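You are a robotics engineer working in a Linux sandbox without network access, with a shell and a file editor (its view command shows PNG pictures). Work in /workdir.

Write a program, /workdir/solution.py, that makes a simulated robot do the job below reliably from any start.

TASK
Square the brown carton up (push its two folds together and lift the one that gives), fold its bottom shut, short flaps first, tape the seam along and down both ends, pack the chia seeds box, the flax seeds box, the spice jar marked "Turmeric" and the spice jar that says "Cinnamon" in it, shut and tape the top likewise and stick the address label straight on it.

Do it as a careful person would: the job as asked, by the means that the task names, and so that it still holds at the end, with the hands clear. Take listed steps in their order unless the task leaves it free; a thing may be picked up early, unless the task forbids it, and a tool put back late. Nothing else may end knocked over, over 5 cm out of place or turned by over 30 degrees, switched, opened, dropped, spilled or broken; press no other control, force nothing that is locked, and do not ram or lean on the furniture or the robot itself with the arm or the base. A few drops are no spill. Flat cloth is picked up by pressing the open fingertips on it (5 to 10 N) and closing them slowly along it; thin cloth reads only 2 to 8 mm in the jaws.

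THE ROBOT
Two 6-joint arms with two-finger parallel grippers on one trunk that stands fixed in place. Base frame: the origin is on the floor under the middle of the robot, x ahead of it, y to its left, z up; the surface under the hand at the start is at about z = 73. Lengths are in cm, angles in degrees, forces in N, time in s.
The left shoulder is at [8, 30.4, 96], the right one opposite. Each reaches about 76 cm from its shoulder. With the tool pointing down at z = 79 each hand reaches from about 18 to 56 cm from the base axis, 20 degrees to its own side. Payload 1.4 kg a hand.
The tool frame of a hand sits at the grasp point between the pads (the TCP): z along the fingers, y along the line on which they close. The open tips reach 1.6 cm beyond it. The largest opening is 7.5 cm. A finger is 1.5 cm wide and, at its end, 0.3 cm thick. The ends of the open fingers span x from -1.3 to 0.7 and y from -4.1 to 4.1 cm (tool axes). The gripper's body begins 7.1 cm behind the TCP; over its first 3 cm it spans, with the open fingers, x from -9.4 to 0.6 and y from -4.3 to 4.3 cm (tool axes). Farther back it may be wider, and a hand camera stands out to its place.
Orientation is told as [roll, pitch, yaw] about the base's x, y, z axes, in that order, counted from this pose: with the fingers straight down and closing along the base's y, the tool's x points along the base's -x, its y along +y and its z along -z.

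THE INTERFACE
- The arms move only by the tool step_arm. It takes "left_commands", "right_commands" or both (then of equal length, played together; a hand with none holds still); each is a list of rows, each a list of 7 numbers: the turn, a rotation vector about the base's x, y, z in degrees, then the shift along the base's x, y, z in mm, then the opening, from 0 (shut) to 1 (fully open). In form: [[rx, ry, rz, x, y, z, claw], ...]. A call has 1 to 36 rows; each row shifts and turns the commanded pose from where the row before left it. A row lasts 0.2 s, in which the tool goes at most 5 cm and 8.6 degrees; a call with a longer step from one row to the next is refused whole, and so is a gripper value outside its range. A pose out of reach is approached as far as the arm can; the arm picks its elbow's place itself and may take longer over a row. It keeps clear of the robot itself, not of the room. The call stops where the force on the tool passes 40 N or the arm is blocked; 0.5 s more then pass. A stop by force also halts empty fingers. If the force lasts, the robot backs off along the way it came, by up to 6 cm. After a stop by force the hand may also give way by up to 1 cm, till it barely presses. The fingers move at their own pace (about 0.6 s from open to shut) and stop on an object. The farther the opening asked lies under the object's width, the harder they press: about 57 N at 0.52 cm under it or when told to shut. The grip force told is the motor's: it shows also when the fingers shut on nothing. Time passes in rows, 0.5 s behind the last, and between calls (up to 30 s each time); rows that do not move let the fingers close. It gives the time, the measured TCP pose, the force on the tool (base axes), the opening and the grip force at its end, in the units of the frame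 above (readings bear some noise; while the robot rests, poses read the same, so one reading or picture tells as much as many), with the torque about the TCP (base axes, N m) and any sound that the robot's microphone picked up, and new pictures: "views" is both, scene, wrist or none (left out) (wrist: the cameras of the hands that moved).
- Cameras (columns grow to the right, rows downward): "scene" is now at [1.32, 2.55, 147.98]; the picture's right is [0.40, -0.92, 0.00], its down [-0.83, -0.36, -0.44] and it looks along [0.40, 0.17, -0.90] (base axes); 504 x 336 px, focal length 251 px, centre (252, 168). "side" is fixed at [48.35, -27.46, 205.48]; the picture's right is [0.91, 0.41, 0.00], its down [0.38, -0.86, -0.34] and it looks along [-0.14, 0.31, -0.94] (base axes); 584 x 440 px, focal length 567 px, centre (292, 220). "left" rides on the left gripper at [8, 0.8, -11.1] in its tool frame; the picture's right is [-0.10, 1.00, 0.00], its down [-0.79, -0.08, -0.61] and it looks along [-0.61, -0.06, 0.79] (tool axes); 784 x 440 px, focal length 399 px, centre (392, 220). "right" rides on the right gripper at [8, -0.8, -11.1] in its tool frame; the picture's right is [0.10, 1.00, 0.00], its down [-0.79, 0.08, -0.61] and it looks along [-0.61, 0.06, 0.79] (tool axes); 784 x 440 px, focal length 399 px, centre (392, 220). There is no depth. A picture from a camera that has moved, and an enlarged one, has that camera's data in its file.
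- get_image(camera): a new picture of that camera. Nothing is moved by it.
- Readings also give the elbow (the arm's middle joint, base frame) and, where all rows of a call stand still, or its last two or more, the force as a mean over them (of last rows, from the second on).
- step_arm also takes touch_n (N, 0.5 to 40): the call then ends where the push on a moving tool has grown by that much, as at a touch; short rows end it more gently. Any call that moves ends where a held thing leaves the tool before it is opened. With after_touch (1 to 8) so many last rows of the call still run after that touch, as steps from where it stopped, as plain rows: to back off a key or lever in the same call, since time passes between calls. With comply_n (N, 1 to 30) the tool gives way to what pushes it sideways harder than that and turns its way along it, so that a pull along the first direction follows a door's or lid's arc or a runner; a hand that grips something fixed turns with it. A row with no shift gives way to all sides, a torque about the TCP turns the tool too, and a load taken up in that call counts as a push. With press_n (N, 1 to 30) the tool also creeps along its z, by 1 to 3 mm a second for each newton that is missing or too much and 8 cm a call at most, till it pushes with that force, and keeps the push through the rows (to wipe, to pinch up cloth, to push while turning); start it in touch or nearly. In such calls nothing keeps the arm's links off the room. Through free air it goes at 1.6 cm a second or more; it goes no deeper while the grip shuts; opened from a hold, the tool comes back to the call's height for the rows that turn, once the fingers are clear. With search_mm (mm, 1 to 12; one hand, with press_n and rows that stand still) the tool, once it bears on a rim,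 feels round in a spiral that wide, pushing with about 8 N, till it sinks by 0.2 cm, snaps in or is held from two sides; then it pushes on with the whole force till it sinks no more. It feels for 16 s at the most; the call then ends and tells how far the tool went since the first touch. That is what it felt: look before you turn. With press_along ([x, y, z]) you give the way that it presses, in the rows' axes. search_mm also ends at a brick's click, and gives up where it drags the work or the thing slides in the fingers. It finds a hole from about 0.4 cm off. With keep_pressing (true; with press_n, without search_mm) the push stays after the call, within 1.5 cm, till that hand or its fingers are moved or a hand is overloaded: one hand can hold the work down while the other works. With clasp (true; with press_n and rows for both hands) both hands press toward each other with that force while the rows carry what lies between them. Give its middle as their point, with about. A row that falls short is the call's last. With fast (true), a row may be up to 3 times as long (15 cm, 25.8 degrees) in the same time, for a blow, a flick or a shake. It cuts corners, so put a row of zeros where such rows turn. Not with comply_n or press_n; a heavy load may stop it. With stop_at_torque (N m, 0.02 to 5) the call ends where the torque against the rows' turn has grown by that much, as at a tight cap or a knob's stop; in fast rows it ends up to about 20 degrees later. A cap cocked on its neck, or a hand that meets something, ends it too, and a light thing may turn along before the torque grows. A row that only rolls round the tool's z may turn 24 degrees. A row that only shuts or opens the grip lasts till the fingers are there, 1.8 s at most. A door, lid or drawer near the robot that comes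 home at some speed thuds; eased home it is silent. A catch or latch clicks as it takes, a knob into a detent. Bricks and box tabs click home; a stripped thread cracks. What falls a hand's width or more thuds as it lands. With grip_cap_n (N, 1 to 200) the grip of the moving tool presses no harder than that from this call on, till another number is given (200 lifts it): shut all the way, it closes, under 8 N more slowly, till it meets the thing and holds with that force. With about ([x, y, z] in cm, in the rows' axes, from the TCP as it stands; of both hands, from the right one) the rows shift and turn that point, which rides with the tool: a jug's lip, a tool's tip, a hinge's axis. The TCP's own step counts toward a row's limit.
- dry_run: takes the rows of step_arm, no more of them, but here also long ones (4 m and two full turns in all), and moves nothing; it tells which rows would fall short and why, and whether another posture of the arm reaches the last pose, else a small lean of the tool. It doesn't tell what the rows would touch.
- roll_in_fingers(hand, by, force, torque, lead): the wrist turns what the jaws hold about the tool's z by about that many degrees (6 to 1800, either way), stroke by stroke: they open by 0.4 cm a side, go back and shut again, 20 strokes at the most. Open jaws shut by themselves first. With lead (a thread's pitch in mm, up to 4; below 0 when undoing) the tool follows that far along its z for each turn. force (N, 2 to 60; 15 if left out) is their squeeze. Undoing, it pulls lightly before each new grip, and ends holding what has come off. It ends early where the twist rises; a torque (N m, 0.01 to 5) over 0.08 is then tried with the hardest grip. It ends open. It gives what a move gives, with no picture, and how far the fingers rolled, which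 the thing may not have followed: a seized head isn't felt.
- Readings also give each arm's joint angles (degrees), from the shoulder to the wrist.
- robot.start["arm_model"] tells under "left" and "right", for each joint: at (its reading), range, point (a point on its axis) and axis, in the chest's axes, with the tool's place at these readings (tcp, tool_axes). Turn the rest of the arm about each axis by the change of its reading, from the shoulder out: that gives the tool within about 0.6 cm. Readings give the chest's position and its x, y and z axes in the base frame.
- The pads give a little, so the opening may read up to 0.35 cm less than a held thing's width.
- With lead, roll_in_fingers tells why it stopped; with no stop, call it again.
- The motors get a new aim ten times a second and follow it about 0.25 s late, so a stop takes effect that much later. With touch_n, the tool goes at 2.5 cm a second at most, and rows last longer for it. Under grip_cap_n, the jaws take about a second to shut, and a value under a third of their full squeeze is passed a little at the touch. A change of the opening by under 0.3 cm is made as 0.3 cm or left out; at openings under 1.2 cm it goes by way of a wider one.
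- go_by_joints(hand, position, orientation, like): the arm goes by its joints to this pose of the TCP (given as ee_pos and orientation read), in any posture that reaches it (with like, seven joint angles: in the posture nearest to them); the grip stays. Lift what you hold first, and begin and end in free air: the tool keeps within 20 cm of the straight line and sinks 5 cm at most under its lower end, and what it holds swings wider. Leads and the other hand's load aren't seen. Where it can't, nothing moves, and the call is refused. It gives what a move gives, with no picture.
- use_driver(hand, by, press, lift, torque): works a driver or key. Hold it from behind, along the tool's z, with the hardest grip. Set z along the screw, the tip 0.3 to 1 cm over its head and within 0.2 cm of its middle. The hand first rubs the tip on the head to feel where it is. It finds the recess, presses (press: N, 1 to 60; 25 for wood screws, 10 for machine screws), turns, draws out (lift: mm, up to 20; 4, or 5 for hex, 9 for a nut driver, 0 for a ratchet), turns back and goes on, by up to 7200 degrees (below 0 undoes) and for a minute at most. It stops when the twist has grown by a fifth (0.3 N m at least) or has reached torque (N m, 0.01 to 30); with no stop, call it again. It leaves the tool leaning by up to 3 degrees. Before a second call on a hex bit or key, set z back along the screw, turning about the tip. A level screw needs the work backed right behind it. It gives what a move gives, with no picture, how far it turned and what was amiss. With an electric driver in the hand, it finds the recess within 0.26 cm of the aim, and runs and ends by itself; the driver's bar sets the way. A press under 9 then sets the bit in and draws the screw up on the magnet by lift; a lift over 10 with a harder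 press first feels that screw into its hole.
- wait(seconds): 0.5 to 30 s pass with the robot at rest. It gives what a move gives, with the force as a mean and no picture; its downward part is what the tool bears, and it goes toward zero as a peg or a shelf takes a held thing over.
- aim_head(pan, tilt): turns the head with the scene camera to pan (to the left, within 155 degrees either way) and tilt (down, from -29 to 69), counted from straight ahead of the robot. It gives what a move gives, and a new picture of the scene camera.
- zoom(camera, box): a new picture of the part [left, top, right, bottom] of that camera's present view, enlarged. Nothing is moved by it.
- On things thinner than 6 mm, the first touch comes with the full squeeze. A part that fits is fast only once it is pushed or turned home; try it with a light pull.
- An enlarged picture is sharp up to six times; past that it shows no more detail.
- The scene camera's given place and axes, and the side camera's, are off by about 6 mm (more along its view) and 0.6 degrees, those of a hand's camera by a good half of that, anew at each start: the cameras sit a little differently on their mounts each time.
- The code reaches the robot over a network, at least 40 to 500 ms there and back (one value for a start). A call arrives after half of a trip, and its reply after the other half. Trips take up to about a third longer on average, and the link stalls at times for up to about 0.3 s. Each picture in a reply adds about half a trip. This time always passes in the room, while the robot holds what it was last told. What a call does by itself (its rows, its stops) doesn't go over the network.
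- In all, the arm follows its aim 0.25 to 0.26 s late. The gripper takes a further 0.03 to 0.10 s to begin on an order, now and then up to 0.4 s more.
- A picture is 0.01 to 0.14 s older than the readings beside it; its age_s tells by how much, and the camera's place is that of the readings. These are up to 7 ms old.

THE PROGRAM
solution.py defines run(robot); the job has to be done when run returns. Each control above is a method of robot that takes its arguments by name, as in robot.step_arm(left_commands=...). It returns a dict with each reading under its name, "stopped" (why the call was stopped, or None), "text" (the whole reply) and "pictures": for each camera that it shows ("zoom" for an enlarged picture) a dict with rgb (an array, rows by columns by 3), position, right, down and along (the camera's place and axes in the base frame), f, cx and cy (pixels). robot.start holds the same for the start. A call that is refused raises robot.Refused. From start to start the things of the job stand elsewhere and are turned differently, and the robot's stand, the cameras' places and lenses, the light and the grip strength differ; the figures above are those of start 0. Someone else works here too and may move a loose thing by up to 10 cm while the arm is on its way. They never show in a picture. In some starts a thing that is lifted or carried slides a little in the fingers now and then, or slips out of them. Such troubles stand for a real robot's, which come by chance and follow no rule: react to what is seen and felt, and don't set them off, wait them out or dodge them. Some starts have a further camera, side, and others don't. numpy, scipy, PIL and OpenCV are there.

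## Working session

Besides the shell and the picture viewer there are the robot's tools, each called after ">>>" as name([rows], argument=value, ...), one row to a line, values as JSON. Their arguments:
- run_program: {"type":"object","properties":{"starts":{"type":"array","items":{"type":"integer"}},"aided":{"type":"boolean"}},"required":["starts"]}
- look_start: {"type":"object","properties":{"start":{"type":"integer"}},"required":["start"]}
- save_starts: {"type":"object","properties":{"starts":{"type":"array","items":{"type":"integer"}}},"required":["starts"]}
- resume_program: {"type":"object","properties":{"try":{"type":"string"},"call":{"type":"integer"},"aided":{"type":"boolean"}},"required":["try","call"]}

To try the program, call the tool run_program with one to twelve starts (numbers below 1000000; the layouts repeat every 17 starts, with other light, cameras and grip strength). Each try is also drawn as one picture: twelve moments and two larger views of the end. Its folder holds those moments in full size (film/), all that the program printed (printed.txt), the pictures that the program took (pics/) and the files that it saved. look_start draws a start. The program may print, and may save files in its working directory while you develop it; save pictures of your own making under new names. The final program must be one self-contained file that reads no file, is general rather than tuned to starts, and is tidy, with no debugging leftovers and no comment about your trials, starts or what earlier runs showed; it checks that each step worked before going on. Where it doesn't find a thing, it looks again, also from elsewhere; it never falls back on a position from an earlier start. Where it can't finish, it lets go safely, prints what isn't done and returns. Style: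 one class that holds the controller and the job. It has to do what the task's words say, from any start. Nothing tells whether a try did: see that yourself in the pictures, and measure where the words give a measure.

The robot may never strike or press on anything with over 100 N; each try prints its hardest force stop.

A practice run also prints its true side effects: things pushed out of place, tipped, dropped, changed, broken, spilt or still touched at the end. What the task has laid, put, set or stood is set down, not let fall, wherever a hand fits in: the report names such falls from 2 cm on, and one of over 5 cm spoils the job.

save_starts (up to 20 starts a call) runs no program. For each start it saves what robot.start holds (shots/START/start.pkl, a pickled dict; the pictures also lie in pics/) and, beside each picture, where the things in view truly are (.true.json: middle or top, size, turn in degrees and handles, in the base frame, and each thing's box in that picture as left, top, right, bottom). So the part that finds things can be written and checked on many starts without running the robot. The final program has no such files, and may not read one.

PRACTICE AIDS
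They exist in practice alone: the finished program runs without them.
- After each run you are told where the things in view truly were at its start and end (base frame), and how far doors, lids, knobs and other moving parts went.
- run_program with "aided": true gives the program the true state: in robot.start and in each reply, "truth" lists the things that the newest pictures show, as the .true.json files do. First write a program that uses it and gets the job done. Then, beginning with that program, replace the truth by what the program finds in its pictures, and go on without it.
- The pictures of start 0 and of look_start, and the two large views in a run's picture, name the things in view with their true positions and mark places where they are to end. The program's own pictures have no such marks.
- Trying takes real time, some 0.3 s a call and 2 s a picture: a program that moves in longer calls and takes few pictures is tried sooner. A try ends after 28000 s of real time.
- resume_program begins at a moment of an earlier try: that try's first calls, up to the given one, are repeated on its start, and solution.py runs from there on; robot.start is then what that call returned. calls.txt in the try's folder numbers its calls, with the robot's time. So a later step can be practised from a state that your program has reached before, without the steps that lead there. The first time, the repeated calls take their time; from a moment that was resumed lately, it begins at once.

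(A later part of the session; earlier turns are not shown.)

```bash
cd /workdir && head -48 runs/064_start5/printed.txt | cut -c1-200; ls runs/064_start5 runs/064_start5/pics | tail -32
```

```text
   chia seeds box True right 0.58 [-0.57 -0.   -0.82] [ 35.43 -17.58  73.7 ]
   check [-0.07 -0.04 -1.44] 0.49 81.25
   steer [ 0.15 -0.14 -0.12] [-0.21 -0.06 -0.09]
   steer [ 0.08 -0.04 -0.2 ] [-0.11 -0.05 -0.09]
   width 3.54 [-0.08 -0.02 -0.14]
   steer [ 0.19 -0.36 -0.08] [-0.04  0.01 -0.71]
   steer [-0.12  0.04 -0.1 ] [-0.05 -0.08  0.5 ]
   steer [-0.05  0.04  0.12] [-0.12  0.22  0.26]
   steer [ 0.01  0.03 -0.05] [ 0.01 -0.02  0.2 ]
   steer [-0.06 -0.04  0.04] [ 0.22 -0.08 -0.23]
   down [-0.01 -0.02 -0.15]
  chia seeds box q=0.36 at [ 33.65 -13.92  78.15] yaw -100.0 skew 90 up [-0. -2. -1.  2.] [318]  C=[40.4, -15.2, 78.0] yaw -100.0 tilt 90 rightW=90
[('chia ', [3.2, 2.6, -5.9], 0), ('flax ', [-18.9, -0.2, -6.1], 0), ('spice', [-28.0, -10.3, -6.3], 0), ('spice', [-17.6, -8.6, -6.3], 0)]
[318] chia t=877 real=42 cpu=3
   flax seeds box True left 0.56 [-0.57 -0.   -0.82] [ 36.55 -11.33  73.7 ]
   check [-0.02 -0.02 -1.69] 0.50 100.30
   steer [-0.04 -0.13 -0.05] [-0.09  0.14 -0.07]
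   steer [-0.12  0.04 -0.09] [-0.07  0.23 -0.03]
   width 3.51 [ 0.02 -0.02 -0.04]
   steer [-0.09  0.02  0.27] [-0.04 -0.01  0.11]
   steer [-0.1   0.15 -0.73] [0.62 0.37 0.11]
   steer [ 0.   -0.15 -0.06] [-0.11 -0.   -0.25]
   steer [-0.02  0.08  0.02] [ 0.15  0.05 -0.08]
   steer [-0.01  0.02 -0.07] [ 0.16  0.05 -0.18]
   down [ 0.11 -0.12  0.  ]
  flax seeds box q=0.36 at [ 33.67 -13.92  78.15] yaw -100.0 skew 90 up [-1. -2. -1.  2.] [338]  C=[40.4, -15.2, 78.0] yaw -100.0 tilt 90 rightW=90
[('chia ', [3.2, 2.6, -5.9], 0), ('flax ', [-2.8, 2.6, -5.9], 0), ('spice', [-28.0, -10.3, -6.3], 0), ('spice', [-17.6, -8.7, -6.3], 0)]
[338] flax t=922 real=87 cpu=6
   turmeric jar True right 0.71 [-0.17 -0.   -0.98] [ 29.69 -16.32  73.7 ]
   check [0.32 0.03 0.03] 0.41 256.40
   steer [ 0.22 -0.16 -0.01] [-0.22  0.06 -0.23]
   steer [ 0.02 -0.13 -0.31] [0.   0.06 0.09]
   width 3.85 [ 0.02 -0.01 -0.07]
   steer [ 0.28 -0.29  0.02] [-0.6  -0.17 -0.29]
   steer [-0.14  0.03 -0.02] [0.35 0.19 0.16]
   steer [ 0.    0.08 -0.05] [0.14 0.1  0.02]
   steer [0.01 0.05 0.03] [0.06 0.1  0.  ]
   steer [-0.04 -0.04 -0.03] [ 0.17  0.08 -0.08]
   down [ 0.07  0.01 -0.09]
  turmeric jar q=0.36 at [ 33.68 -13.9   78.15] yaw -100.2 skew 90 up [-1. -2. -1.  2.] [358]  C=[40.4, -15.2, 78.0] yaw -100.0 tilt 90 rightW=90
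[('chia ', [3.2, 2.6, -5.9], 0), ('flax ', [-2.8, 2.6, -5.9], 0), ('spice', [2.9, -3.1, -6.1], 0), ('spice', [-17.5, -8.7, -6.3], 0)]
[358] turm t=964 real=131 cpu=9
   cinnamon jar True right 0.51 [-0.17 -0.   -0.98] [ 30.77 -10.28  73.7 ]
   check [ 0.28 -0.07  0.04] 0.37 245.24
   steer [ 0.2  -0.17 -0.05] [-0.11  0.15  0.07]
   steer [ 0.07  0.01 -0.03] [ 0.33 -0.26 -0.33]
   width 3.85 [ 0.03  0.05 -0.01]
   steer [ 0.12  0.02 -0.19] [-0.11  0.25 -0.27]
463_scene.json
463_scene.png
470_scene.json
470_scene.png
479_zoom.json
479_zoom.png
480_scene.json
480_scene.png
487_scene.json
487_scene.png
494_zoom.json
494_zoom.png
495_scene.json
495_scene.png
496_zoom.json
496_zoom.png
497_zoom.json
497_zoom.png
498_zoom.json
498_zoom.png
499_zoom.json
499_zoom.png
507_zoom.json
507_zoom.png
541_zoom.json
541_zoom.png
542_scene.json
542_scene.png
543_zoom.json
543_zoom.png
544_side.json
544_side.png
```

View /workdir/runs/064_start5/film.png

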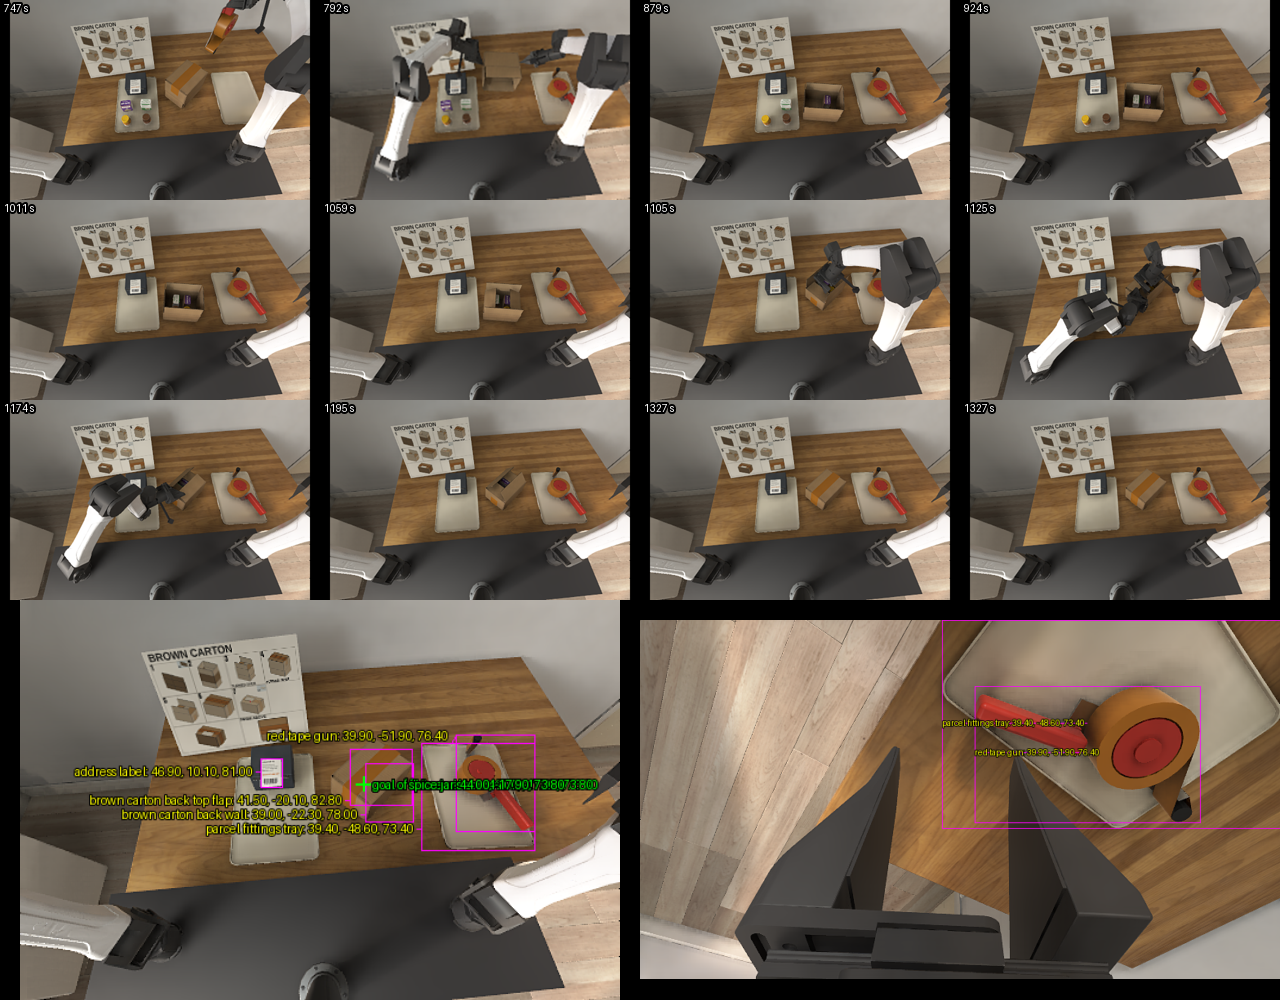

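```bash
cd /workdir && python3 - <<'E'
from S import *
a=loadpic('runs/064_start5/pics/543_zoom.png')['rgb']; p=loadpic('runs/064_start5/pics/544_side.png')
c=project(p,[44,-17.7,80]).astype(int); b=p['rgb'][c[1]-70:c[1]+70,c[0]-80:c[0]+80]
sheet([a,cv2.resize(b,None,fx=2.4,fy=2.4,interpolation=cv2.INTER_CUBIC)],2,1)
print(a.shape)
E
sed -n '438,476p' runs/064_start5/calls.txt | cut -c1-170
```

```text
(336, 504, 3)
438 1195.5 s get_image
439 1195.6 s zoom
440 1195.7 s zoom
441 1195.9 s zoom
442 1196.1 s zoom
443 1199.7 s step_arm
444 1204.3 s step_arm
445 1206.9 s step_arm
446 1209.0 s step_arm
447 1211.4 s step_arm
448 1216.9 s step_arm
449 1222.3 s step_arm
450 1222.4 s zoom
451 1224.2 s step_arm
452 1230.4 s step_arm
453 1231.8 s step_arm
454 1233.8 s step_arm
455 1235.0 s step_arm
456 1236.2 s step_arm
457 1237.1 s step_arm
458 1238.7 s step_arm
459 1241.3 s step_arm
460 1244.1 s step_arm
461 1247.7 s step_arm
462 1252.5 s step_arm
463 1255.4 s step_arm
464 1258.0 s step_arm
465 1264.4 s step_arm
466 1267.4 s step_arm
467 1273.4 s step_arm
468 1279.4 s step_arm
469 1283.0 s step_arm
470 1285.0 s step_arm
471 1287.3 s step_arm
472 1290.9 s step_arm
473 1293.9 s step_arm
474 1296.3 s step_arm
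475 1303.4 s step_arm
476 1308.9 s step_arm
```

View /workdir/view/a.png

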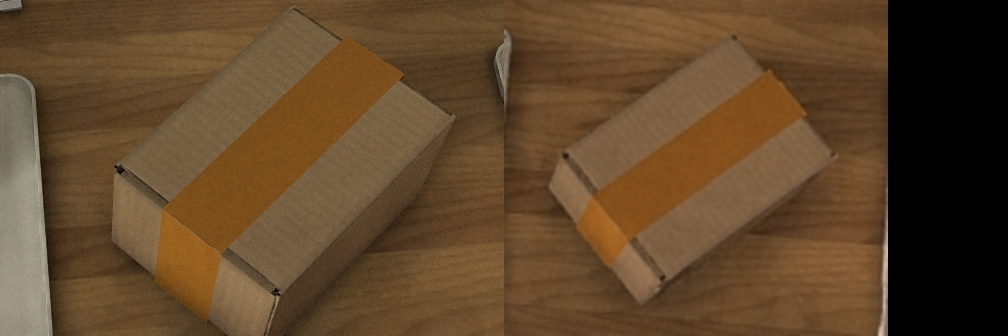

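```bash
cd /workdir && cat >> dev/wrap.py <<'E'
def peek(b, hand, target, direction, dist=20, **o):
    """dev: points the hand camera at target from a direction"""
    n = 3000; R = np.random.default_rng(1)
    d = unit(unit(direction) + R.normal(0, .15, (n, 3))); eye = target + d * dist
    cam = tool(-d, R.normal(size=(n, 3)), eye - TIP * d)
    F = cam @ turn(Y, 25) @ shift((-8, 0, 11.1))
    r = b.rate(hand, F[:, None], b.obstacles())
    k = np.argmax(np.minimum(r, .8) + d @ unit(direction) * 5 - abs(b.solve(hand, F)[0] - b.aimed_angles(hand)).max(1) / 900)
    return b.travel(hand, F[k], hold=2, views='wrist')['pictures'][hand]
E
cat > dev/t7.py <<'E'
def run(robot):
    b = Dev(robot)
    T = carton_top(b.carton); e, n = T[:3, 0], T[:3, 1]; P = apply(T, (9.4, 0, -2))
    keep('v1', [peek(b, 'right', P, d) for d in (e * .5 - n + .5 * Z, e * .8 - .6 * n + .6 * Z, Z + .1 * e - .3 * n)])
    b.park()
    L = b.place_of('label') @ shift((2.5, 0, 7.5)); x, y = L[:3, 0], L[:3, 1]
    keep('v2', [peek(b, 'left', L[:3, 3], d) for d in (x + .15 * Z, x * .2 + y * .9 * np.sign(y[1]) + .15 * Z, Z + .2 * x)])
    b.park()
E
./build dev/t7.py runs/064_start5/st_0484_laid.pkl
```

```text
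(no output)
```

>>> resume_program(try="064_start5", call=484, aided=true)

```text
start 5: the program ran to its end; ended at 1368 s after 8 calls; force stops 0; side effects: none; picture: runs/065_start5/film.png
truly, at the start (base frame, cm): brown carton middle [34.4, -13.4, 73.2], turned -92.0 degrees; chia seeds box middle [36.9, 15.4, 77.2], turned -87.0 degrees; brown carton inside top [30.2, -13.3, 79.8], turned -92.0 degrees; flax seeds box middle [36.7, 4.7, 77.2], turned -96.0 degrees; spice jar middle [28.4, 15.4, 77.0], turned -81.0 degrees; spice jar middle [28.2, 4.9, 77.0], turned -99.0 degrees; address label middle [46.9, 10.1, 81.0], turned -91.0 degrees; lid middle [28.4, 15.4, 79.9], turned -81.0 degrees; lid middle [28.2, 4.9, 79.9], turned -99.0 degrees; brown carton left wall middle [34.5, -10.9, 73.8], turned to 2.0 degrees (shut 90.0, open 0.0); brown carton left bottom flap middle [26.7, -10.7, 73.8], turned to 0.0 degrees (shut 90.0, open 0.0); brown carton front bottom flap middle [26.3, -13.2, 73.2], turned to 0.0 degrees (shut 90.0, open 0.0); brown carton left top flap middle [42.2, -11.1, 73.8], turned to 0.0 degrees (shut 90.0, open 0.0); parcel parts tray middle [40.8, 10.2, 73.4], turned -91.0 degrees; brown carton front top flap middle [42.5, -13.6, 73.2], turned to 0.0 degrees (shut 90.0, open 0.0); brown carton back wall middle [34.1, -26.4, 74.0], turned to 178.0 degrees (shut 90.0, open 0.0)
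truly, at the end (base frame, cm): brown carton middle [49.1, -13.5, 78.0], turned -49.0 degrees; chia seeds box middle [47.9, -18.5, 77.4], turned -139.0 degrees; flax seeds box middle [44.0, -14.1, 77.4], turned 40.0 degrees; spice jar middle [42.8, -21.4, 77.1], turned -101.0 degrees; spice jar middle [39.5, -17.7, 77.2], turned -119.0 degrees; address label middle [46.9, 10.1, 81.0], turned -91.0 degrees; red tape gun middle [39.9, -51.9, 76.4], turned 15.0 degrees; parcel fittings tray middle [39.4, -48.6, 73.4], turned -93.0 degrees; brown carton back wall middle [39.0, -22.3, 78.0], turned to 90.3 degrees (shut 90.0, open 0.0); brown carton back top flap middle [41.5, -20.1, 82.8], turned to 90.3 degrees (shut 90.0, open 0.0); lid middle [42.3, -20.9, 80.0], turned -101.0 degrees
truly, parts that move: brown carton left wall turns from 90 (shut) to 0 (open) degrees: 2 at the start, 2 to 89.7 on the way, 89.7 at the end; brown carton left bottom flap turns from 90 (shut) to 0 (open) degrees: 0 at the start, 0 to 89.9 on the way, 89.6 at the end; brown carton front bottom flap turns from 90 (shut) to 0 (open) degrees: 0 at the start, 0 to 90.2 on the way, 90 at the end; brown carton left top flap turns from 90 (shut) to 0 (open) degrees: 0 at the start, 0 to 99.9 on the way, 89.9 at the end; brown carton front top flap turns from 90 (shut) to 0 (open) degrees: 0 at the start, -0.5 to 90.4 on the way, 90.3 at the end; brown carton back wall turns from 90 (shut) to 0 (open) degrees: 178 at the start, 90.3 to 178 on the way, 90.3 at the end; brown carton right top flap turns from 90 (shut) to 0 (open) degrees: 0 at the start, 0 to 100.2 on the way, 89.9 at the end; brown carton right wall turns from 90 (shut) to 0 (open) degrees: 89.7 at the start, 89.7 to 89.7 on the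 way, 89.7 at the end
```

```bash
cd /workdir && python3 - <<'E'
from S import *
v=fetch('runs/065_start5/v1.pkl')+fetch('runs/065_start5/v2.pkl')
sheet([p['rgb'][:330,130:660] for p in v],3,.85)
E
```

```text
(no output)
```

View /workdir/view/a.png

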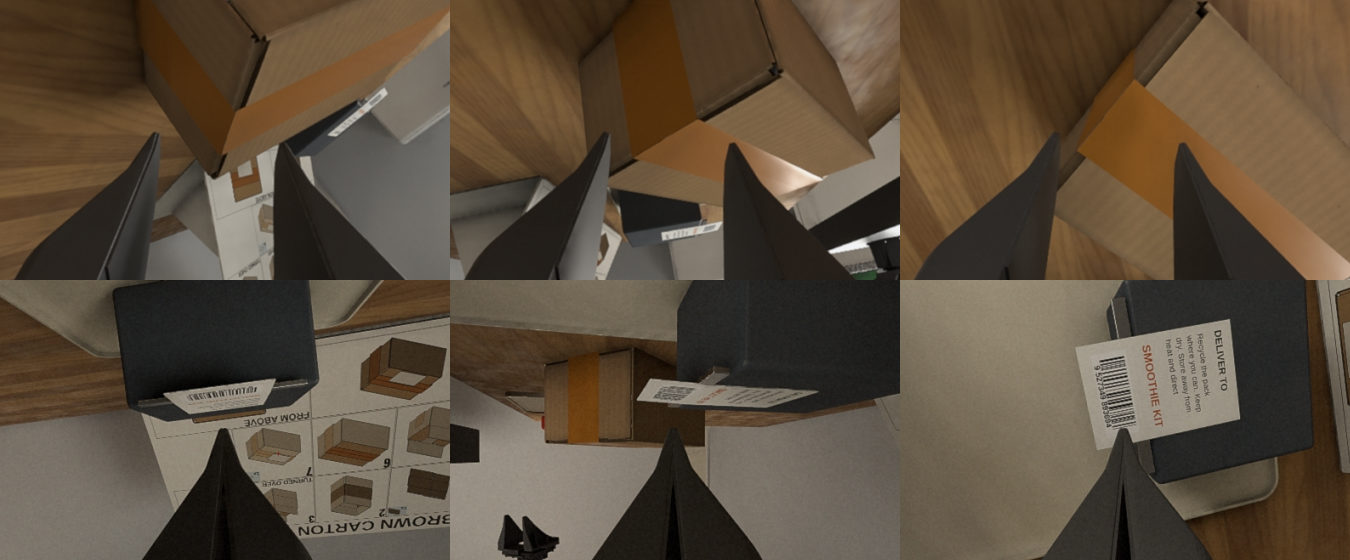

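```bash
cd /workdir
python3 - <<'E'
from S import *
for s in range(17):
    T=truth(s); l=T['address label'][0]; t=T['parcel parts tray'][0]; g=T['red tape gun'][0]
    print(s,l['centre'],l['yaw'],'tray',t['centre'][:2],t['yaw'],'gun',g['centre'][:2],g['yaw'],{k:v for k,v in l.items() if k not in('name','centre','yaw','box','size')} if s==0 else '')
E
ls runs/*_start1[456]/overview.pkl; python3 - <<'E'
import pickle,glob,numpy as np
for s in range(14):
    try: d=pickle.load(open(f'/tmp/mock{s}.pkl','rb')); print(s,d['things']['label'].round(1),d['table_edge'],d['things']['tape gun'].round(1))
    except Exception as e: pass
E
```

```text
0 [ 37.8  28.4 131.7] 18.5 [ 31.9 -41.3   0.8]
1 [37.  22.   2.9] 22.5 [ 43.8 -47.7  10.4]
3 [ 54.5  13.8 190.5] 28.0 [ 49.6 -49.8   1.2]
4 [ 61.9  20.3 173.1] 32.5 [ 54.2 -42.1   0.6]
13 [52.5 29.6 94.3] 28.0 [ 50.1 -44.7   3.8]Traceback (most recent call last):
  File "<stdin>", line 3, in <module>
KeyError: 'parcel parts tray'
ls: cannot access 'runs/*_start1[456]/overview.pkl': No such file or directory
```

```bash
cd /workdir && cat > src/l_label.py <<'E'

    # ------------------------------------------------------------ the label

    def label_plan(self):
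        """How the left hand pinches the label's free end and peels it off, and where it lays it along the seam."""
        heading, side, aside = grid(np.arange(-90, 91, 15), [1, -1], [-1.9, 0, 1.9])
        level = -np.column_stack([cos(heading), sin(heading), 0 * heading])
        pads = np.column_stack([3.65 + 0 * aside, aside, 0 * aside])
        deep = np.minimum(.85 / (cos(heading) + 1e-9), (2.9 - aside * np.sign(heading)) / (abs(sin(heading)) + 1e-9)) < 1.75
        level, pads, side = level[deep], pads[deep], side[deep]
        grips = tool(level, side[:, None] * np.cross(Z, level), pads + .7 * level)
        label = self.place_of('label') @ shift(FEEDER_HEIGHT * Z)
        nose = -LABEL_SIZE[0] / 2 * X
        peeled = label @ shift(np.outer([0, 0, 0, 4], Z)) @ turn(Y, [0, -12, -25, -25], nose)
        along, across, yaw, tilt = grid([-3, -1.5, 0, 1.5, 3], [3.1, -3.1], [0, 180], [10, 15, 20, 27])
        places = carton_top(self.carton) @ standing(along, across, yaw, 0)
        laid = shift([3 * Z, 0 * Z]) @ (places @ turn(Y, -tilt, nose))[:, None]
        laying = np.array([self.rate('left', laid @ grip, self.obstacles(), opening=1., tips=2, other=()) for grip in grips])
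        laying_cost = tilt / 60 + abs(along) / 15
        plans = []
        for grip, ahead, pad, rating in zip(grips, level, pads, laying):
            last = np.argmax(np.minimum(rating, .7) - laying_cost)
            for pitch in 0, 10, 20:
                pitched = shift(pad) @ turn(np.cross(Z, ahead), pitch) @ shift(-pad) @ grip
                take = np.concatenate([label @ shift(np.outer([-4, -2], ahead)) @ pitched, peeled @ pitched])
                taking, = self.rate('left', take[None], self.obstacles(), opening=np.r_[2.2, 2.2, 2.2, 0, 0, 0], tips=4, other=())
                plans.append({'rating': min(taking, rating[last], .7), 'grip': grip, 'take': take, 'place': places[last],
                              'laid': laid[last], 'cost': laying_cost[last] + pitch / 60 + (1 + ahead[0]) / 5 + abs(pad[1]) / 20})
        return plans[self.best('stick the label on', *np.array([(plan['rating'], plan['cost']) for plan in plans]).T)]
E
cat > /tmp/m2.py <<'E'
def run(robot):
    b = Dev(robot); b.verbose = True
    P = b.free_place(44.5, -17, -48)
    b.stand(*P, upper=(90,) * 4, lower=(90,) * 4)
    for n in PLACES: b.solids[n] = []
    p = b.label_plan(); T = np.linalg.inv(carton_top(b.carton))
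    print(b.things['label'].round(), 'r %.2f c %.2f' % (p['rating'], p['cost']), 'z', p['grip'][:3, 2], 'y', p['grip'][2, 1], p['grip'][:2, 3], 'pitch %.0f' % np.degrees(np.arcsin(-p['take'][0][2, 2])), (T @ p['place'])[:2, 3], 'yaw %.0f tilt %.0f' % (yaw_of(T @ p['place']), np.degrees(np.arcsin(p['laid'][0][2, 0]))), end=' ')
E
time python3 tools/mock3.py /tmp/m2.py 0 1 2 3 4 5 6 7 8 9 10 11 12 13 2>&1 | grep -v why | cut -c1-200
```

```text
[ 38.  28. 132.] r 0.57 c 0.51 z [-0.97  0.26 -0.  ] y -1.0 [ 4.52 -0.23] pitch 10 [0.  3.1] yaw 180 tilt 20 0 mock ok t=9 cpu=1
1 TROUBLE found no way to stick the label on ['label_plan', 'best', 'best']
[ 33.  29. 288.] r 0.51 c 0.73 z [-0.71  0.71 -0.  ] y 1.0 [ 4.29 -0.64] pitch 20 [0.  3.1] yaw 180 tilt 20 2 mock ok t=8 cpu=1
[ 55.  14. 191.] r 0.70 c 0.50 z [-1. -0. -0.] y 1.0 [4.55 0.  ] pitch 10 [0.  3.1] yaw 180 tilt 20 3 mock ok t=8 cpu=1
[ 62.  20. 173.] r 0.70 c 0.51 z [-0.97 -0.26 -0.  ] y 1.0 [4.52 0.23] pitch 10 [-0.   3.1] yaw 180 tilt 20 4 mock ok t=8 cpu=1
[ 46.   9. 179.] r 0.67 c 0.74 z [-0.71  0.71 -0.  ] y -1.0 [ 4.29 -2.54] pitch 20 [0.  3.1] yaw 180 tilt 15 5 mock ok t=9 cpu=1
[ 43.  14. 112.] r 0.70 c 0.67 z [-1. -0. -0.] y -1.0 [4.55 0.  ] pitch 20 [0.  3.1] yaw 180 tilt 20 6 mock ok t=7 cpu=1
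[ 43.  14. 182.] r 0.70 c 0.77 z [-0.97 -0.26 -0.  ] y 1.0 [4.52 2.13] pitch 20 [0.  3.1] yaw 180 tilt 20 7 mock ok t=7 cpu=1
[ 46.   5. 185.] r 0.70 c 0.67 z [-1. -0. -0.] y 1.0 [4.55 0.  ] pitch 20 [0.  3.1] yaw 180 tilt 20 8 mock ok t=7 cpu=1
[ 40.  22. 270.] r 0.66 c 0.74 z [-0.71  0.71 -0.  ] y 1.0 [ 4.29 -2.54] pitch 20 [0.  3.1] yaw 180 tilt 15 9 mock ok t=8 cpu=1
[ 49.   8. 182.] r 0.70 c 0.50 z [-1. -0. -0.] y 1.0 [4.55 0.  ] pitch 10 [-0.   3.1] yaw 180 tilt 20 10 mock ok t=7 cpu=1
[ 49.  19. 129.] r 0.70 c 0.50 z [-1. -0. -0.] y -1.0 [4.55 0.  ] pitch 10 [0.  3.1] yaw 180 tilt 20 11 mock ok t=9 cpu=1
[ 49.  35. 246.] r 0.68 c 0.51 z [-0.97  0.26 -0.  ] y 1.0 [ 4.52 -0.23] pitch 10 [0.  3.1] yaw 180 tilt 20 12 mock ok t=8 cpu=1
[52. 30. 94.] r 0.70 c 0.56 z [-0.71 -0.71 -0.  ] y -1.0 [4.29 0.64] pitch 10 [0.  3.1] yaw 180 tilt 20 13 mock ok t=8 cpu=1
real	1m0.850s
user	1m36.791s
sys	0m1.074s
```

```bash
cd /workdir && python3 - <<'E'
p='src/l_label.py'; s=open(p).read()
s=s.replace('def label_plan(self):','def label_plans(self, hand):').replace('How the left hand pinches','Ways in which a hand pinches').replace("and peels it off, and where it lays it along the seam.","peels it off and lays it along the seam.").replace("free end peels","free end, peels").replace("'left'","hand")
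s=s.replace("'grip': grip,","'hand': hand, 'grip': grip,").replace("for pitch in 0, 10, 20:","for pitch in 0, 10, 20, 30:")
a=s.index("        return plans[self.best")
s=s[:a]+"        return plans\n"
open(p,'w').write(s)
p='src/c_control.py'; s=open(p).read()
s=s.replace('''    def choose(self, what''','''    def best_plan(self, what, plans):
        return plans[self.best(what, *np.array([(plan['rating'], plan['cost']) for plan in plans]).T)]

    def choose(self, what''')
open(p,'w').write(s)
p='src/k_pack.py'; s=open(p).read()
s=s.replace("plans[self.best('pack the ' + name, *np.array([(plan['rating'], plan['cost']) for plan in plans]).T)]","self.best_plan('pack the ' + name, plans)")
open(p,'w').write(s)
E
sed -i "s/p = b.label_plan();/p = b.best_plan('l', b.label_plans('left') + b.label_plans('right')); print(p['hand'], end=' ');/" /tmp/m2.py
time python3 tools/mock3.py /tmp/m2.py 1 2 5 9 2>&1 | grep -v why | cut -c1-200
```

```text
right [37. 22.  3.] r 0.64 c 0.66 z [-0.26  0.97 -0.  ] y 1.0 [ 3.88 -2.77] pitch 10 [ 0.  -3.1] yaw 0 tilt 15 1 mock ok t=8 cpu=2
right [ 33.  29. 288.] r 0.70 c 0.56 z [-0.71  0.71 -0.  ] y 1.0 [ 4.29 -0.64] pitch 10 [ 0.  -3.1] yaw 0 tilt 20 2 mock ok t=8 cpu=2
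right [ 46.   9. 179.] r 0.70 c 0.67 z [-1. -0. -0.] y -1.0 [4.55 0.  ] pitch 20 [0.  3.1] yaw 180 tilt 20 5 mock ok t=9 cpu=2
right [ 40.  22. 270.] r 0.70 c 0.56 z [-0.71  0.71 -0.  ] y 1.0 [ 4.29 -0.64] pitch 10 [ 0.  -3.1] yaw 0 tilt 20 9 mock ok t=8 cpu=2
real	0m7.538s
user	0m7.616s
sys	0m0.125s
```

```bash
cd /workdir && python3 - <<'E'
p='src/l_label.py'; s=open(p).read()
s=s.replace("along, across, yaw, tilt = grid([-3, -1.5, 0, 1.5, 3], [3.1, -3.1], [0, 180], [10, 15, 20, 27])","along, across, tilt = grid([-3, -1.5, 0, 1.5, 3], [3.1, -3.1], [10, 15, 20, 27])")
s=s.replace("standing(along, across, yaw, 0)","standing(along, across, 90 + 90 * SIDE[hand], 0)")
s=s.replace("+ abs(pad[1]) / 20})","+ abs(pad[1]) / 20\n                              - SIDE[hand] / 8})")
s+='''
    def peel_label(self, plan):
        hand = plan['hand']
        self.park(OTHER[hand])
        self.travel(hand, plan['take'][0], 2.2, hold=2)
        take = shift(self.check_thing('label', hand)) @ plan['take']
        take = take @ self.steer(hand, take[:3])
        self.move(hand, take[2], opening=0, hold=6, grip_cap_n=200)
        self.move(hand, *take[3:], step=.5)
        self.load[hand] = label_load(plan['grip'])
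'''
open(p,'w').write(s)
p='src/b_models.py'; s=open(p).read()
s=s.replace('''def gun_model(frame):''','''def label_load(grip):
    """What a hand has to know of the label that it holds."""
    balls = np.array([(x, y, -.3, .6) for x in (-4, -1.5, 1) for y in (-2.4, 0, 2.4)])
    frame = np.linalg.inv(grip)
    return {'frame': frame, 'weight': 0, 'centre': np.zeros(3), 'balls': np.column_stack([apply(frame, balls[:, :3]), balls[:, 3]])}


def gun_model(frame):''')
open(p,'w').write(s)
E
cat > dev/t7.py <<'E'
def run(robot):
    b = Dev(robot); b.verbose = True
    for n in PLACES: b.solids[n] = []
    p = b.best_plan('l', b.label_plans('left') + b.label_plans('right')); h = p['hand']; print(h, p['grip'])
    lab = lambda: print([(t['centre'], t['yaw'], t.get('tilt')) for t in b.true('address label')])
    b.peel_label(p); V = [b.call('get_image', camera=h)['pictures'][h]]; lab(); print(b.heard, b.width(h))
    V.append(b.look(b.fingertip(h)[None], 5)); b.mark('peeled')
    b.travel(h, p['laid'][0] @ p['grip'], hold=2)
    V.append(b.call('get_image', camera=h)['pictures'][h]); lab()
    L = b.hand_pose(h) @ b.load[h]['frame']; print(L[:3, 3], yaw_of(L))
    V.append(b.look(L[None, :3, 3], 5)); b.mark('hover')
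    T = carton_top(b.carton); e, n = T[:3, 0], T[:3, 1]
    V.append(peek(b, OTHER[h], L[:3, 3] + 2 * e, -n + .25 * Z + .3 * e, 22))
    keep('v', V); keep('plan', p)
E
./build dev/t7.py runs/064_start5/st_0484_laid.pkl
```

```text
(no output)
```

>>> resume_program(try="064_start5", call=484, aided=true)

```text
start 5: the program ran to its end; ended at 1361 s after 16 calls; force stops 0; side effects: kit label is still touched; picture: runs/066_start5/film.png
truly, at the start (base frame, cm): brown carton middle [34.4, -13.4, 73.2], turned -92.0 degrees; chia seeds box middle [36.9, 15.4, 77.2], turned -87.0 degrees; brown carton inside top [30.2, -13.3, 79.8], turned -92.0 degrees; flax seeds box middle [36.7, 4.7, 77.2], turned -96.0 degrees; spice jar middle [28.4, 15.4, 77.0], turned -81.0 degrees; spice jar middle [28.2, 4.9, 77.0], turned -99.0 degrees; address label middle [46.9, 10.1, 81.0], turned -91.0 degrees; lid middle [28.4, 15.4, 79.9], turned -81.0 degrees; lid middle [28.2, 4.9, 79.9], turned -99.0 degrees; brown carton left wall middle [34.5, -10.9, 73.8], turned to 2.0 degrees (shut 90.0, open 0.0); brown carton left bottom flap middle [26.7, -10.7, 73.8], turned to 0.0 degrees (shut 90.0, open 0.0); brown carton front bottom flap middle [26.3, -13.2, 73.2], turned to 0.0 degrees (shut 90.0, open 0.0); brown carton left top flap middle [42.2, -11.1, 73.8], turned to 0.0 degrees (shut 90.0, open 0.0); parcel parts tray middle [40.8, 10.2, 73.4], turned -91.0 degrees; brown carton front top flap middle [42.5, -13.6, 73.2], turned to 0.0 degrees (shut 90.0, open 0.0); brown carton back wall middle [34.1, -26.4, 74.0], turned to 178.0 degrees (shut 90.0, open 0.0)
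truly, at the end (base frame, cm): brown carton middle [49.1, -13.5, 78.0], turned -49.0 degrees; flax seeds box middle [44.0, -14.1, 77.4], turned 40.0 degrees; address label middle [46.5, -15.6, 87.6], turned -138.0 degrees; brown carton front top flap middle [46.6, -15.7, 82.8], turned to 90.3 degrees (shut 90.0, open 0.0); brown carton left top flap middle [40.2, -13.5, 82.4], turned to 89.9 degrees (shut 90.0, open 0.0); brown carton right top flap middle [47.9, -22.3, 82.4], turned to 89.9 degrees (shut 90.0, open 0.0); brown carton back top flap middle [41.5, -20.1, 82.8], turned to 90.3 degrees (shut 90.0, open 0.0); brown carton left wall middle [38.0, -11.0, 78.0], turned to 89.7 degrees (shut 90.0, open 0.0); brown carton right wall middle [50.1, -24.8, 78.0], turned to 89.7 degrees (shut 90.0, open 0.0); brown carton back wall middle [39.0, -22.3, 78.0], turned to 90.3 degrees (shut 90.0, open 0.0); brown carton left bottom flap middle [40.2, -13.5, 73.5], turned to 89.6 degrees (shut 90.0, open 0.0); label feeder middle [50.7, 10.0, 77.2], turned -91.0 degrees; parcel parts tray middle [40.8, 10.2, 73.4], turned -91.0 degrees; red tape gun middle [39.9, -51.9, 76.4], turned 15.0 degrees; parcel fittings tray middle [39.4, -48.6, 73.4], turned -93.0 degrees; parcel leaflet middle [72.6, 20.1, 86.3], turned -85.0 degrees
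truly, parts that move: brown carton left wall turns from 90 (shut) to 0 (open) degrees: 2 at the start, 2 to 89.7 on the way, 89.7 at the end; brown carton left bottom flap turns from 90 (shut) to 0 (open) degrees: 0 at the start, 0 to 89.6 on the way, 89.6 at the end; brown carton front bottom flap turns from 90 (shut) to 0 (open) degrees: 0 at the start, 0 to 0 on the way, 0 at the end; brown carton left top flap turns from 90 (shut) to 0 (open) degrees: 0 at the start, 0 to 89.9 on the way, 89.9 at the end; brown carton front top flap turns from 90 (shut) to 0 (open) degrees: 0 at the start, 0 to 90.3 on the way, 90.3 at the end; brown carton back wall turns from 90 (shut) to 0 (open) degrees: 178 at the start, 90.3 to 178 on the way, 90.3 at the end; brown carton back top flap turns from 90 (shut) to 0 (open) degrees: 90.3 at the start, 90.3 to 90.3 on the way, 90.3 at the end; brown carton right top flap turns from 90 (shut) to 0 (open) degrees: 89.9 at the start, 89.9 to 89.9 on the way, 89.9 at the end
left [[ 0.26 -0.   -0.97  4.52]
 [-0.97  0.   -0.26  0.23]
 [ 0.    1.   -0.    0.  ]
 [ 0.    0.    0.    1.  ]]
   check [0.26 0.   0.07] 0.49 303.36
   steer [ 0.05  0.09 -0.23] [ 0.26  0.42 -0.09]
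   steer [-0.03  0.07  0.1 ] [-0.13 -0.23  0.2 ]
   steer [-0.06 -0.09  0.04] [-0.09 -0.06  0.09]
[([46.6, 10.1, 85.8], -89.0, 41)]
 0.03
[496] peeled t=1351 real=28 cpu=3
[([46.5, -15.6, 87.6], -138.0, 28)]
[ 46.6  -15.64  88.02] 131.45426365404973
[499] hover t=1356 real=36 cpu=3
```

```bash
cd /workdir && python3 - <<'E'
from S import *
v=fetch('runs/066_start5/v.pkl')
sheet([v[0]['rgb'][:335,140:640],v[1]['rgb'],v[3]['rgb'],v[4]['rgb'][:335,140:640]],2,1)
E
```

```text
(no output)
```

View /workdir/view/a.png

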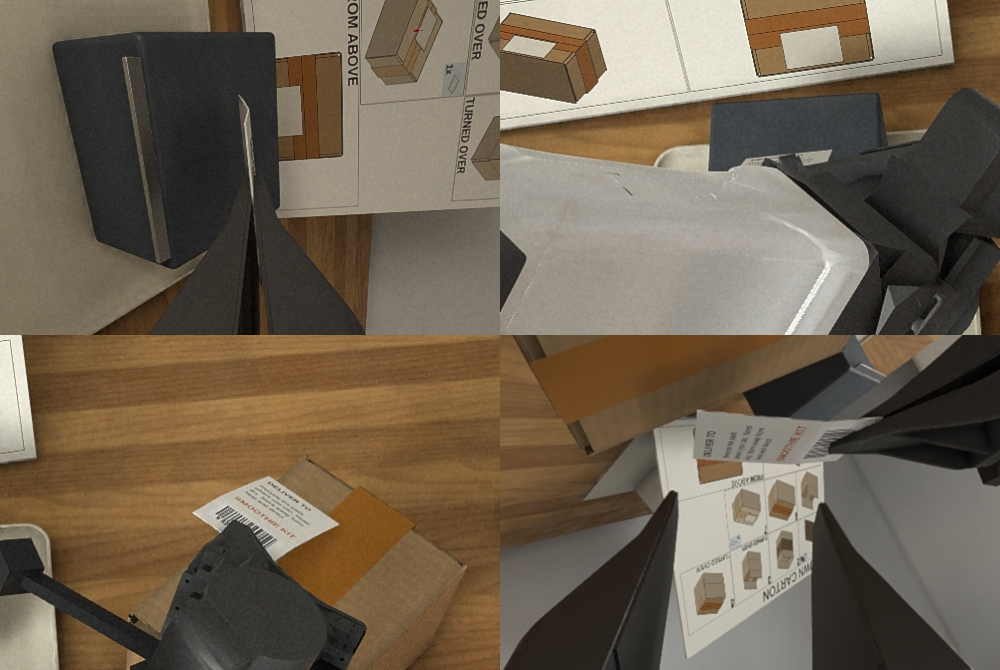

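```bash
cd /workdir && python3 - <<'E'
p='src/l_label.py'; s=open(p).read()
s+='''
    def measure_label(self, hand):
        """Corrects how the label sits in the fingers, from the head's view of it. Returns how well it fits."""
        frame = self.hand_pose(hand) @ self.load[hand]['frame']
        picture = self.look(corners(slab(frame, (14, 11), 1)), 5)
        values, quality = fit_best([picture], lambda v: label_model(frame @ standing(*v[:3], 0), v[3]),
                                   [(0, 0, yaw, 1) for yaw in (0, -12, 12)], (.4, .4, 5, .5), keep=2, blurs=(.5, .25, .12, .06))
        self.note('label', values, quality)
        if quality < .2:
            raise Trouble('the label is not in the fingers')
        self.load[hand] = label_load(np.linalg.inv(self.load[hand]['frame'] @ standing(*values[:3], 0)))

    def dabs(self, hand, label, spots, opening, other=None):
        """Poses in which the fingertips, side by side across a lying label, stand over spots of it and on them."""
        lean, slant, side = grid([0, 15, 30, 45], [-.4, 0, .4] if opening == 0 else [0], [1, -1])
        along = np.outer(sin(lean), X) + np.outer(slant, Y) - np.outer(cos(lean), Z)
        tips = np.array([(x, y, z) for x, y in spots for z in (2.5, 0)])
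        ways = label @ shift(tips) @ tool(along, np.outer(side, X), np.zeros(3))[:, None]
        way = self.choose('press the label on', hand, ways, self.obstacles(), abs(lean - 15) / 60 + abs(slant),
                          opening=opening, tips=4, other=other)
        return way.reshape(-1, 2, 4, 4)

    def lay_label(self, plan):
        """Sets the held label's nose on the carton, holds it down there and draws the pinching fingers out."""
        hand, presser = plan['hand'], OTHER[plan['hand']]
        self.travel(hand, plan['laid'][0] @ plan['grip'], hold=2)
        self.measure_label(hand)
        above, down = plan['laid'] @ np.linalg.inv(self.load[hand]['frame'])
        (over, on), = self.dabs(presser, plan['place'], [(-3.4, 0)], 3.2, self.along(hand, down))
        correction = self.steer(hand, [above, (above + down) / 2])
        self.move(hand, down @ correction, step=.4, hold=2)
        self.load[hand] = None
        self.travel(presser, shift(2 * Z) @ over, 3.2, hold=0)
        self.move(presser, over, on, pushing(on, -8 * Z), step=1, hold=2)
        self.see('pressed')
        self.grip(hand, 1.2)
        self.see('opened')
        out = shift(2.5 * plan['place'][:3, 0]) @ down @ shift(-1.5 * Z)
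        self.move(hand, out @ correction, shift(3 * Z) @ out @ shift(-3 * Z), step=.5)
        self.see('out')
        self.move(presser, on, over)

    def press_label(self, hand, label):
        """Dabs the lying label down from its nose to its end."""
        places = np.linspace(-3.7, 3.7, 6)
        for opening in 3.8, 0:
            way = self.dabs(hand, label, [(x, 0) for x in places], opening)
            self.travel(hand, way[0, 0], opening, hold=0)
            self.move(hand, *[waypoint for over, on in way for waypoint in (over, on, pushing(on, -7 * Z), on, over)], step=1.3)
'''
open(p,'w').write(s)
p='src/b_models.py'; s=open(p).read()
s=s.replace('''def label_load(grip):''','''def label_model(frame, droop=0):
    """The label's rim, with its nose drooping by so much."""
    x = np.linspace(.5, -.5, 5)
    side = np.column_stack([x * LABEL_SIZE[0], 0 * x + LABEL_SIZE[1] / 2, -droop * (.5 - x)**1.5])
    rim = apply(frame, np.vstack([side, side[::-1] * (1, -1, 1)]))
    return np.stack([rim, np.roll(rim, 1, 0)], 1), []


def label_load(grip):''')
open(p,'w').write(s)
E
cat > dev/t7.py <<'E'
def run(robot):
    b = Dev(robot); b.verbose = True
    p = unpack(pickle.loads(base64.b64decode(PLAN))); h = p['hand']; V = []
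    def see(tag):
        V.append(b.call('get_image', camera=h)['pictures'][h]); V.append(b.call('get_image', camera=OTHER[h])['pictures'][OTHER[h]])
        print(tag, [(t['centre'], t['yaw'], t.get('tilt')) for t in b.true('address label')], b.heard)
    b.see = see; print(p['place'][:3, 3], yaw_of(p['place']))
    b.lay_label(p); b.park(); V.append(b.look(p['place'][None, :3, 3], 6)); b.mark('laid')
    b.press_label(OTHER[h], p['place']); b.park(); V.append(b.look(p['place'][None, :3, 3], 6)); b.tell()
    print([(t['centre'], t['yaw'], t.get('tilt')) for t in b.true('address label')])
    keep('v', V)
E
python3 -c "
import base64; print('PLAN=',repr(base64.b64encode(open('/workdir/runs/066_start5/plan.pkl','rb').read()).decode()))" >> dev/t7.py
./build dev/t7.py runs/066_start5/st_0496_peeled.pkl
python3 - <<'E'
from S import *
v=fetch('runs/066_start5/v.pkl')[3]; d=fetch('runs/066_start5/st_0499_hover.pkl'); b=CartonPacker(Still(5)); b.__dict__.update(d)
f=b.hand_pose('left')@b.load['left']['frame']
print(fit_best([v],lambda x:label_model(f@standing(*x[:3],0),x[3]),[(0,0,y,1) for y in(0,-12,12)],(.4,.4,5,.5),keep=2,blurs=(.5,.25,.12,.06)))
E
```

```text
(array([ 0.21,  0.08, -1.3 ,  0.81]), np.float64(0.5216398997049773))
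```

>>> resume_program(try="066_start5", call=496, aided=true)

```text
start 5: the program ran to its end; ended at 1434 s after 31 calls; force stops 0; side effects: none; picture: runs/067_start5/film.png
truly, at the start (base frame, cm): brown carton middle [34.4, -13.4, 73.2], turned -92.0 degrees; chia seeds box middle [36.9, 15.4, 77.2], turned -87.0 degrees; brown carton inside top [30.2, -13.3, 79.8], turned -92.0 degrees; flax seeds box middle [36.7, 4.7, 77.2], turned -96.0 degrees; spice jar middle [28.4, 15.4, 77.0], turned -81.0 degrees; spice jar middle [28.2, 4.9, 77.0], turned -99.0 degrees; address label middle [46.9, 10.1, 81.0], turned -91.0 degrees; lid middle [28.4, 15.4, 79.9], turned -81.0 degrees; lid middle [28.2, 4.9, 79.9], turned -99.0 degrees; brown carton left wall middle [34.5, -10.9, 73.8], turned to 2.0 degrees (shut 90.0, open 0.0); brown carton left bottom flap middle [26.7, -10.7, 73.8], turned to 0.0 degrees (shut 90.0, open 0.0); brown carton front bottom flap middle [26.3, -13.2, 73.2], turned to 0.0 degrees (shut 90.0, open 0.0); brown carton left top flap middle [42.2, -11.1, 73.8], turned to 0.0 degrees (shut 90.0, open 0.0); parcel parts tray middle [40.8, 10.2, 73.4], turned -91.0 degrees; brown carton front top flap middle [42.5, -13.6, 73.2], turned to 0.0 degrees (shut 90.0, open 0.0); brown carton back wall middle [34.1, -26.4, 74.0], turned to 178.0 degrees (shut 90.0, open 0.0)
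truly, at the end (base frame, cm): brown carton middle [49.1, -13.5, 78.0], turned -49.0 degrees; address label middle [46.0, -15.7, 83.0], turned -137.0 degrees; red tape gun middle [39.9, -51.9, 76.4], turned 15.0 degrees; parcel fittings tray middle [39.4, -48.6, 73.4], turned -93.0 degrees; brown carton back wall middle [39.0, -22.3, 78.0], turned to 90.3 degrees (shut 90.0, open 0.0); brown carton back top flap middle [41.5, -20.1, 82.8], turned to 90.2 degrees (shut 90.0, open 0.0)
truly, parts that move: brown carton left wall turns from 90 (shut) to 0 (open) degrees: 2 at the start, 2 to 89.7 on the way, 89.7 at the end; brown carton left bottom flap turns from 90 (shut) to 0 (open) degrees: 0 at the start, 0 to 0 on the way, 0 at the end; brown carton front bottom flap turns from 90 (shut) to 0 (open) degrees: 0 at the start, 0 to 90 on the way, 90 at the end; brown carton left top flap turns from 90 (shut) to 0 (open) degrees: 0 at the start, 0 to 89.9 on the way, 89.9 at the end; brown carton front top flap turns from 90 (shut) to 0 (open) degrees: 0 at the start, 0 to 90.3 on the way, 90.2 at the end; brown carton back wall turns from 90 (shut) to 0 (open) degrees: 178 at the start, 90.3 to 178 on the way, 90.3 at the end; brown carton back top flap turns from 90 (shut) to 0 (open) degrees: 90.3 at the start, 90.2 to 90.3 on the way, 90.2 at the end; brown carton right top flap turns from 90 (shut) to 0 (open) degrees: 89.9 at the start, 89.9 to 89.9 on the way, 89.9 at the end
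[ 46.19 -15.62  83.3 ] 131.0743249579294
   label [ 0.15 -0.01 -0.91  0.83] 0.49
  press the label on ok 3/8  why right #2 0.81: margin 12@0 q=[ 6. 54. 56. 79. 77. 54.] jump 5 room 1.0@1 (solid 1.3 ball 8/63 at [ 52. -19.  85.] box [ 46. -15.  83.] [8.8 0.2 3.2]) z=[-0.17  0.2  -0.97] x=[-0.63  0.73  0.26]
   steer [-0.17 -0.11 -0.08] [ 0.2  -0.05  0.08]
   steer [-0.02  0.   -0.1 ] [0.18 0.09 0.09]
pressed [([46.3, -16.0, 84.6], -137.0, 33)] 
opened [([46.3, -16.0, 84.5], -137.0, 26)] 
out [([46.0, -15.7, 83.0], -137.0, 0)] 
[516] laid t=1389 real=71 cpu=1
  press the label on ok 3/8  why right #2 1.00: margin 11@0 q=[ 6. 54. 55. 80. 77. 54.] jump 5 room 1.2@7 (solid 1.2 ball 8/63 at [ 50. -16.  85.] box [ 48. -22.  83.] [6.3 0.2 3.2]) z=[-0.17  0.2  -0.97] x=[-0.63  0.73  0.26]
  press the label on ok 7/24  why right #8 1.00: margin 11@0 q=[ 6. 54. 55. 80. 77. 54.] jump 5 room 1.2@7 (solid 1.2 ball 8/63 at [ 48. -17.  85.] box [ 48. -22.  83.] [6.3 0.2 3.2]) z=[-0.17  0.2  -0.97] x=[-0.63  0.73  0.26]
[527]  C=[49.1, -13.5, 78.0] yaw -49.0 tilt 90 backT=90
[([46.0, -15.7, 83.0], -137.0, 0)]
```

```bash
cd /workdir && python3 - <<'E'
from S import *
v=fetch('runs/067_start5/v.pkl')
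c=lambda p:p['rgb'][:260,190:590]
z=lambda p:p['rgb'][38:298,52:452]
sheet([c(v[0]),c(v[2]),c(v[4]),c(v[1]),z(v[6]),z(v[7])],3,1)
E
```

```text
(no output)
```

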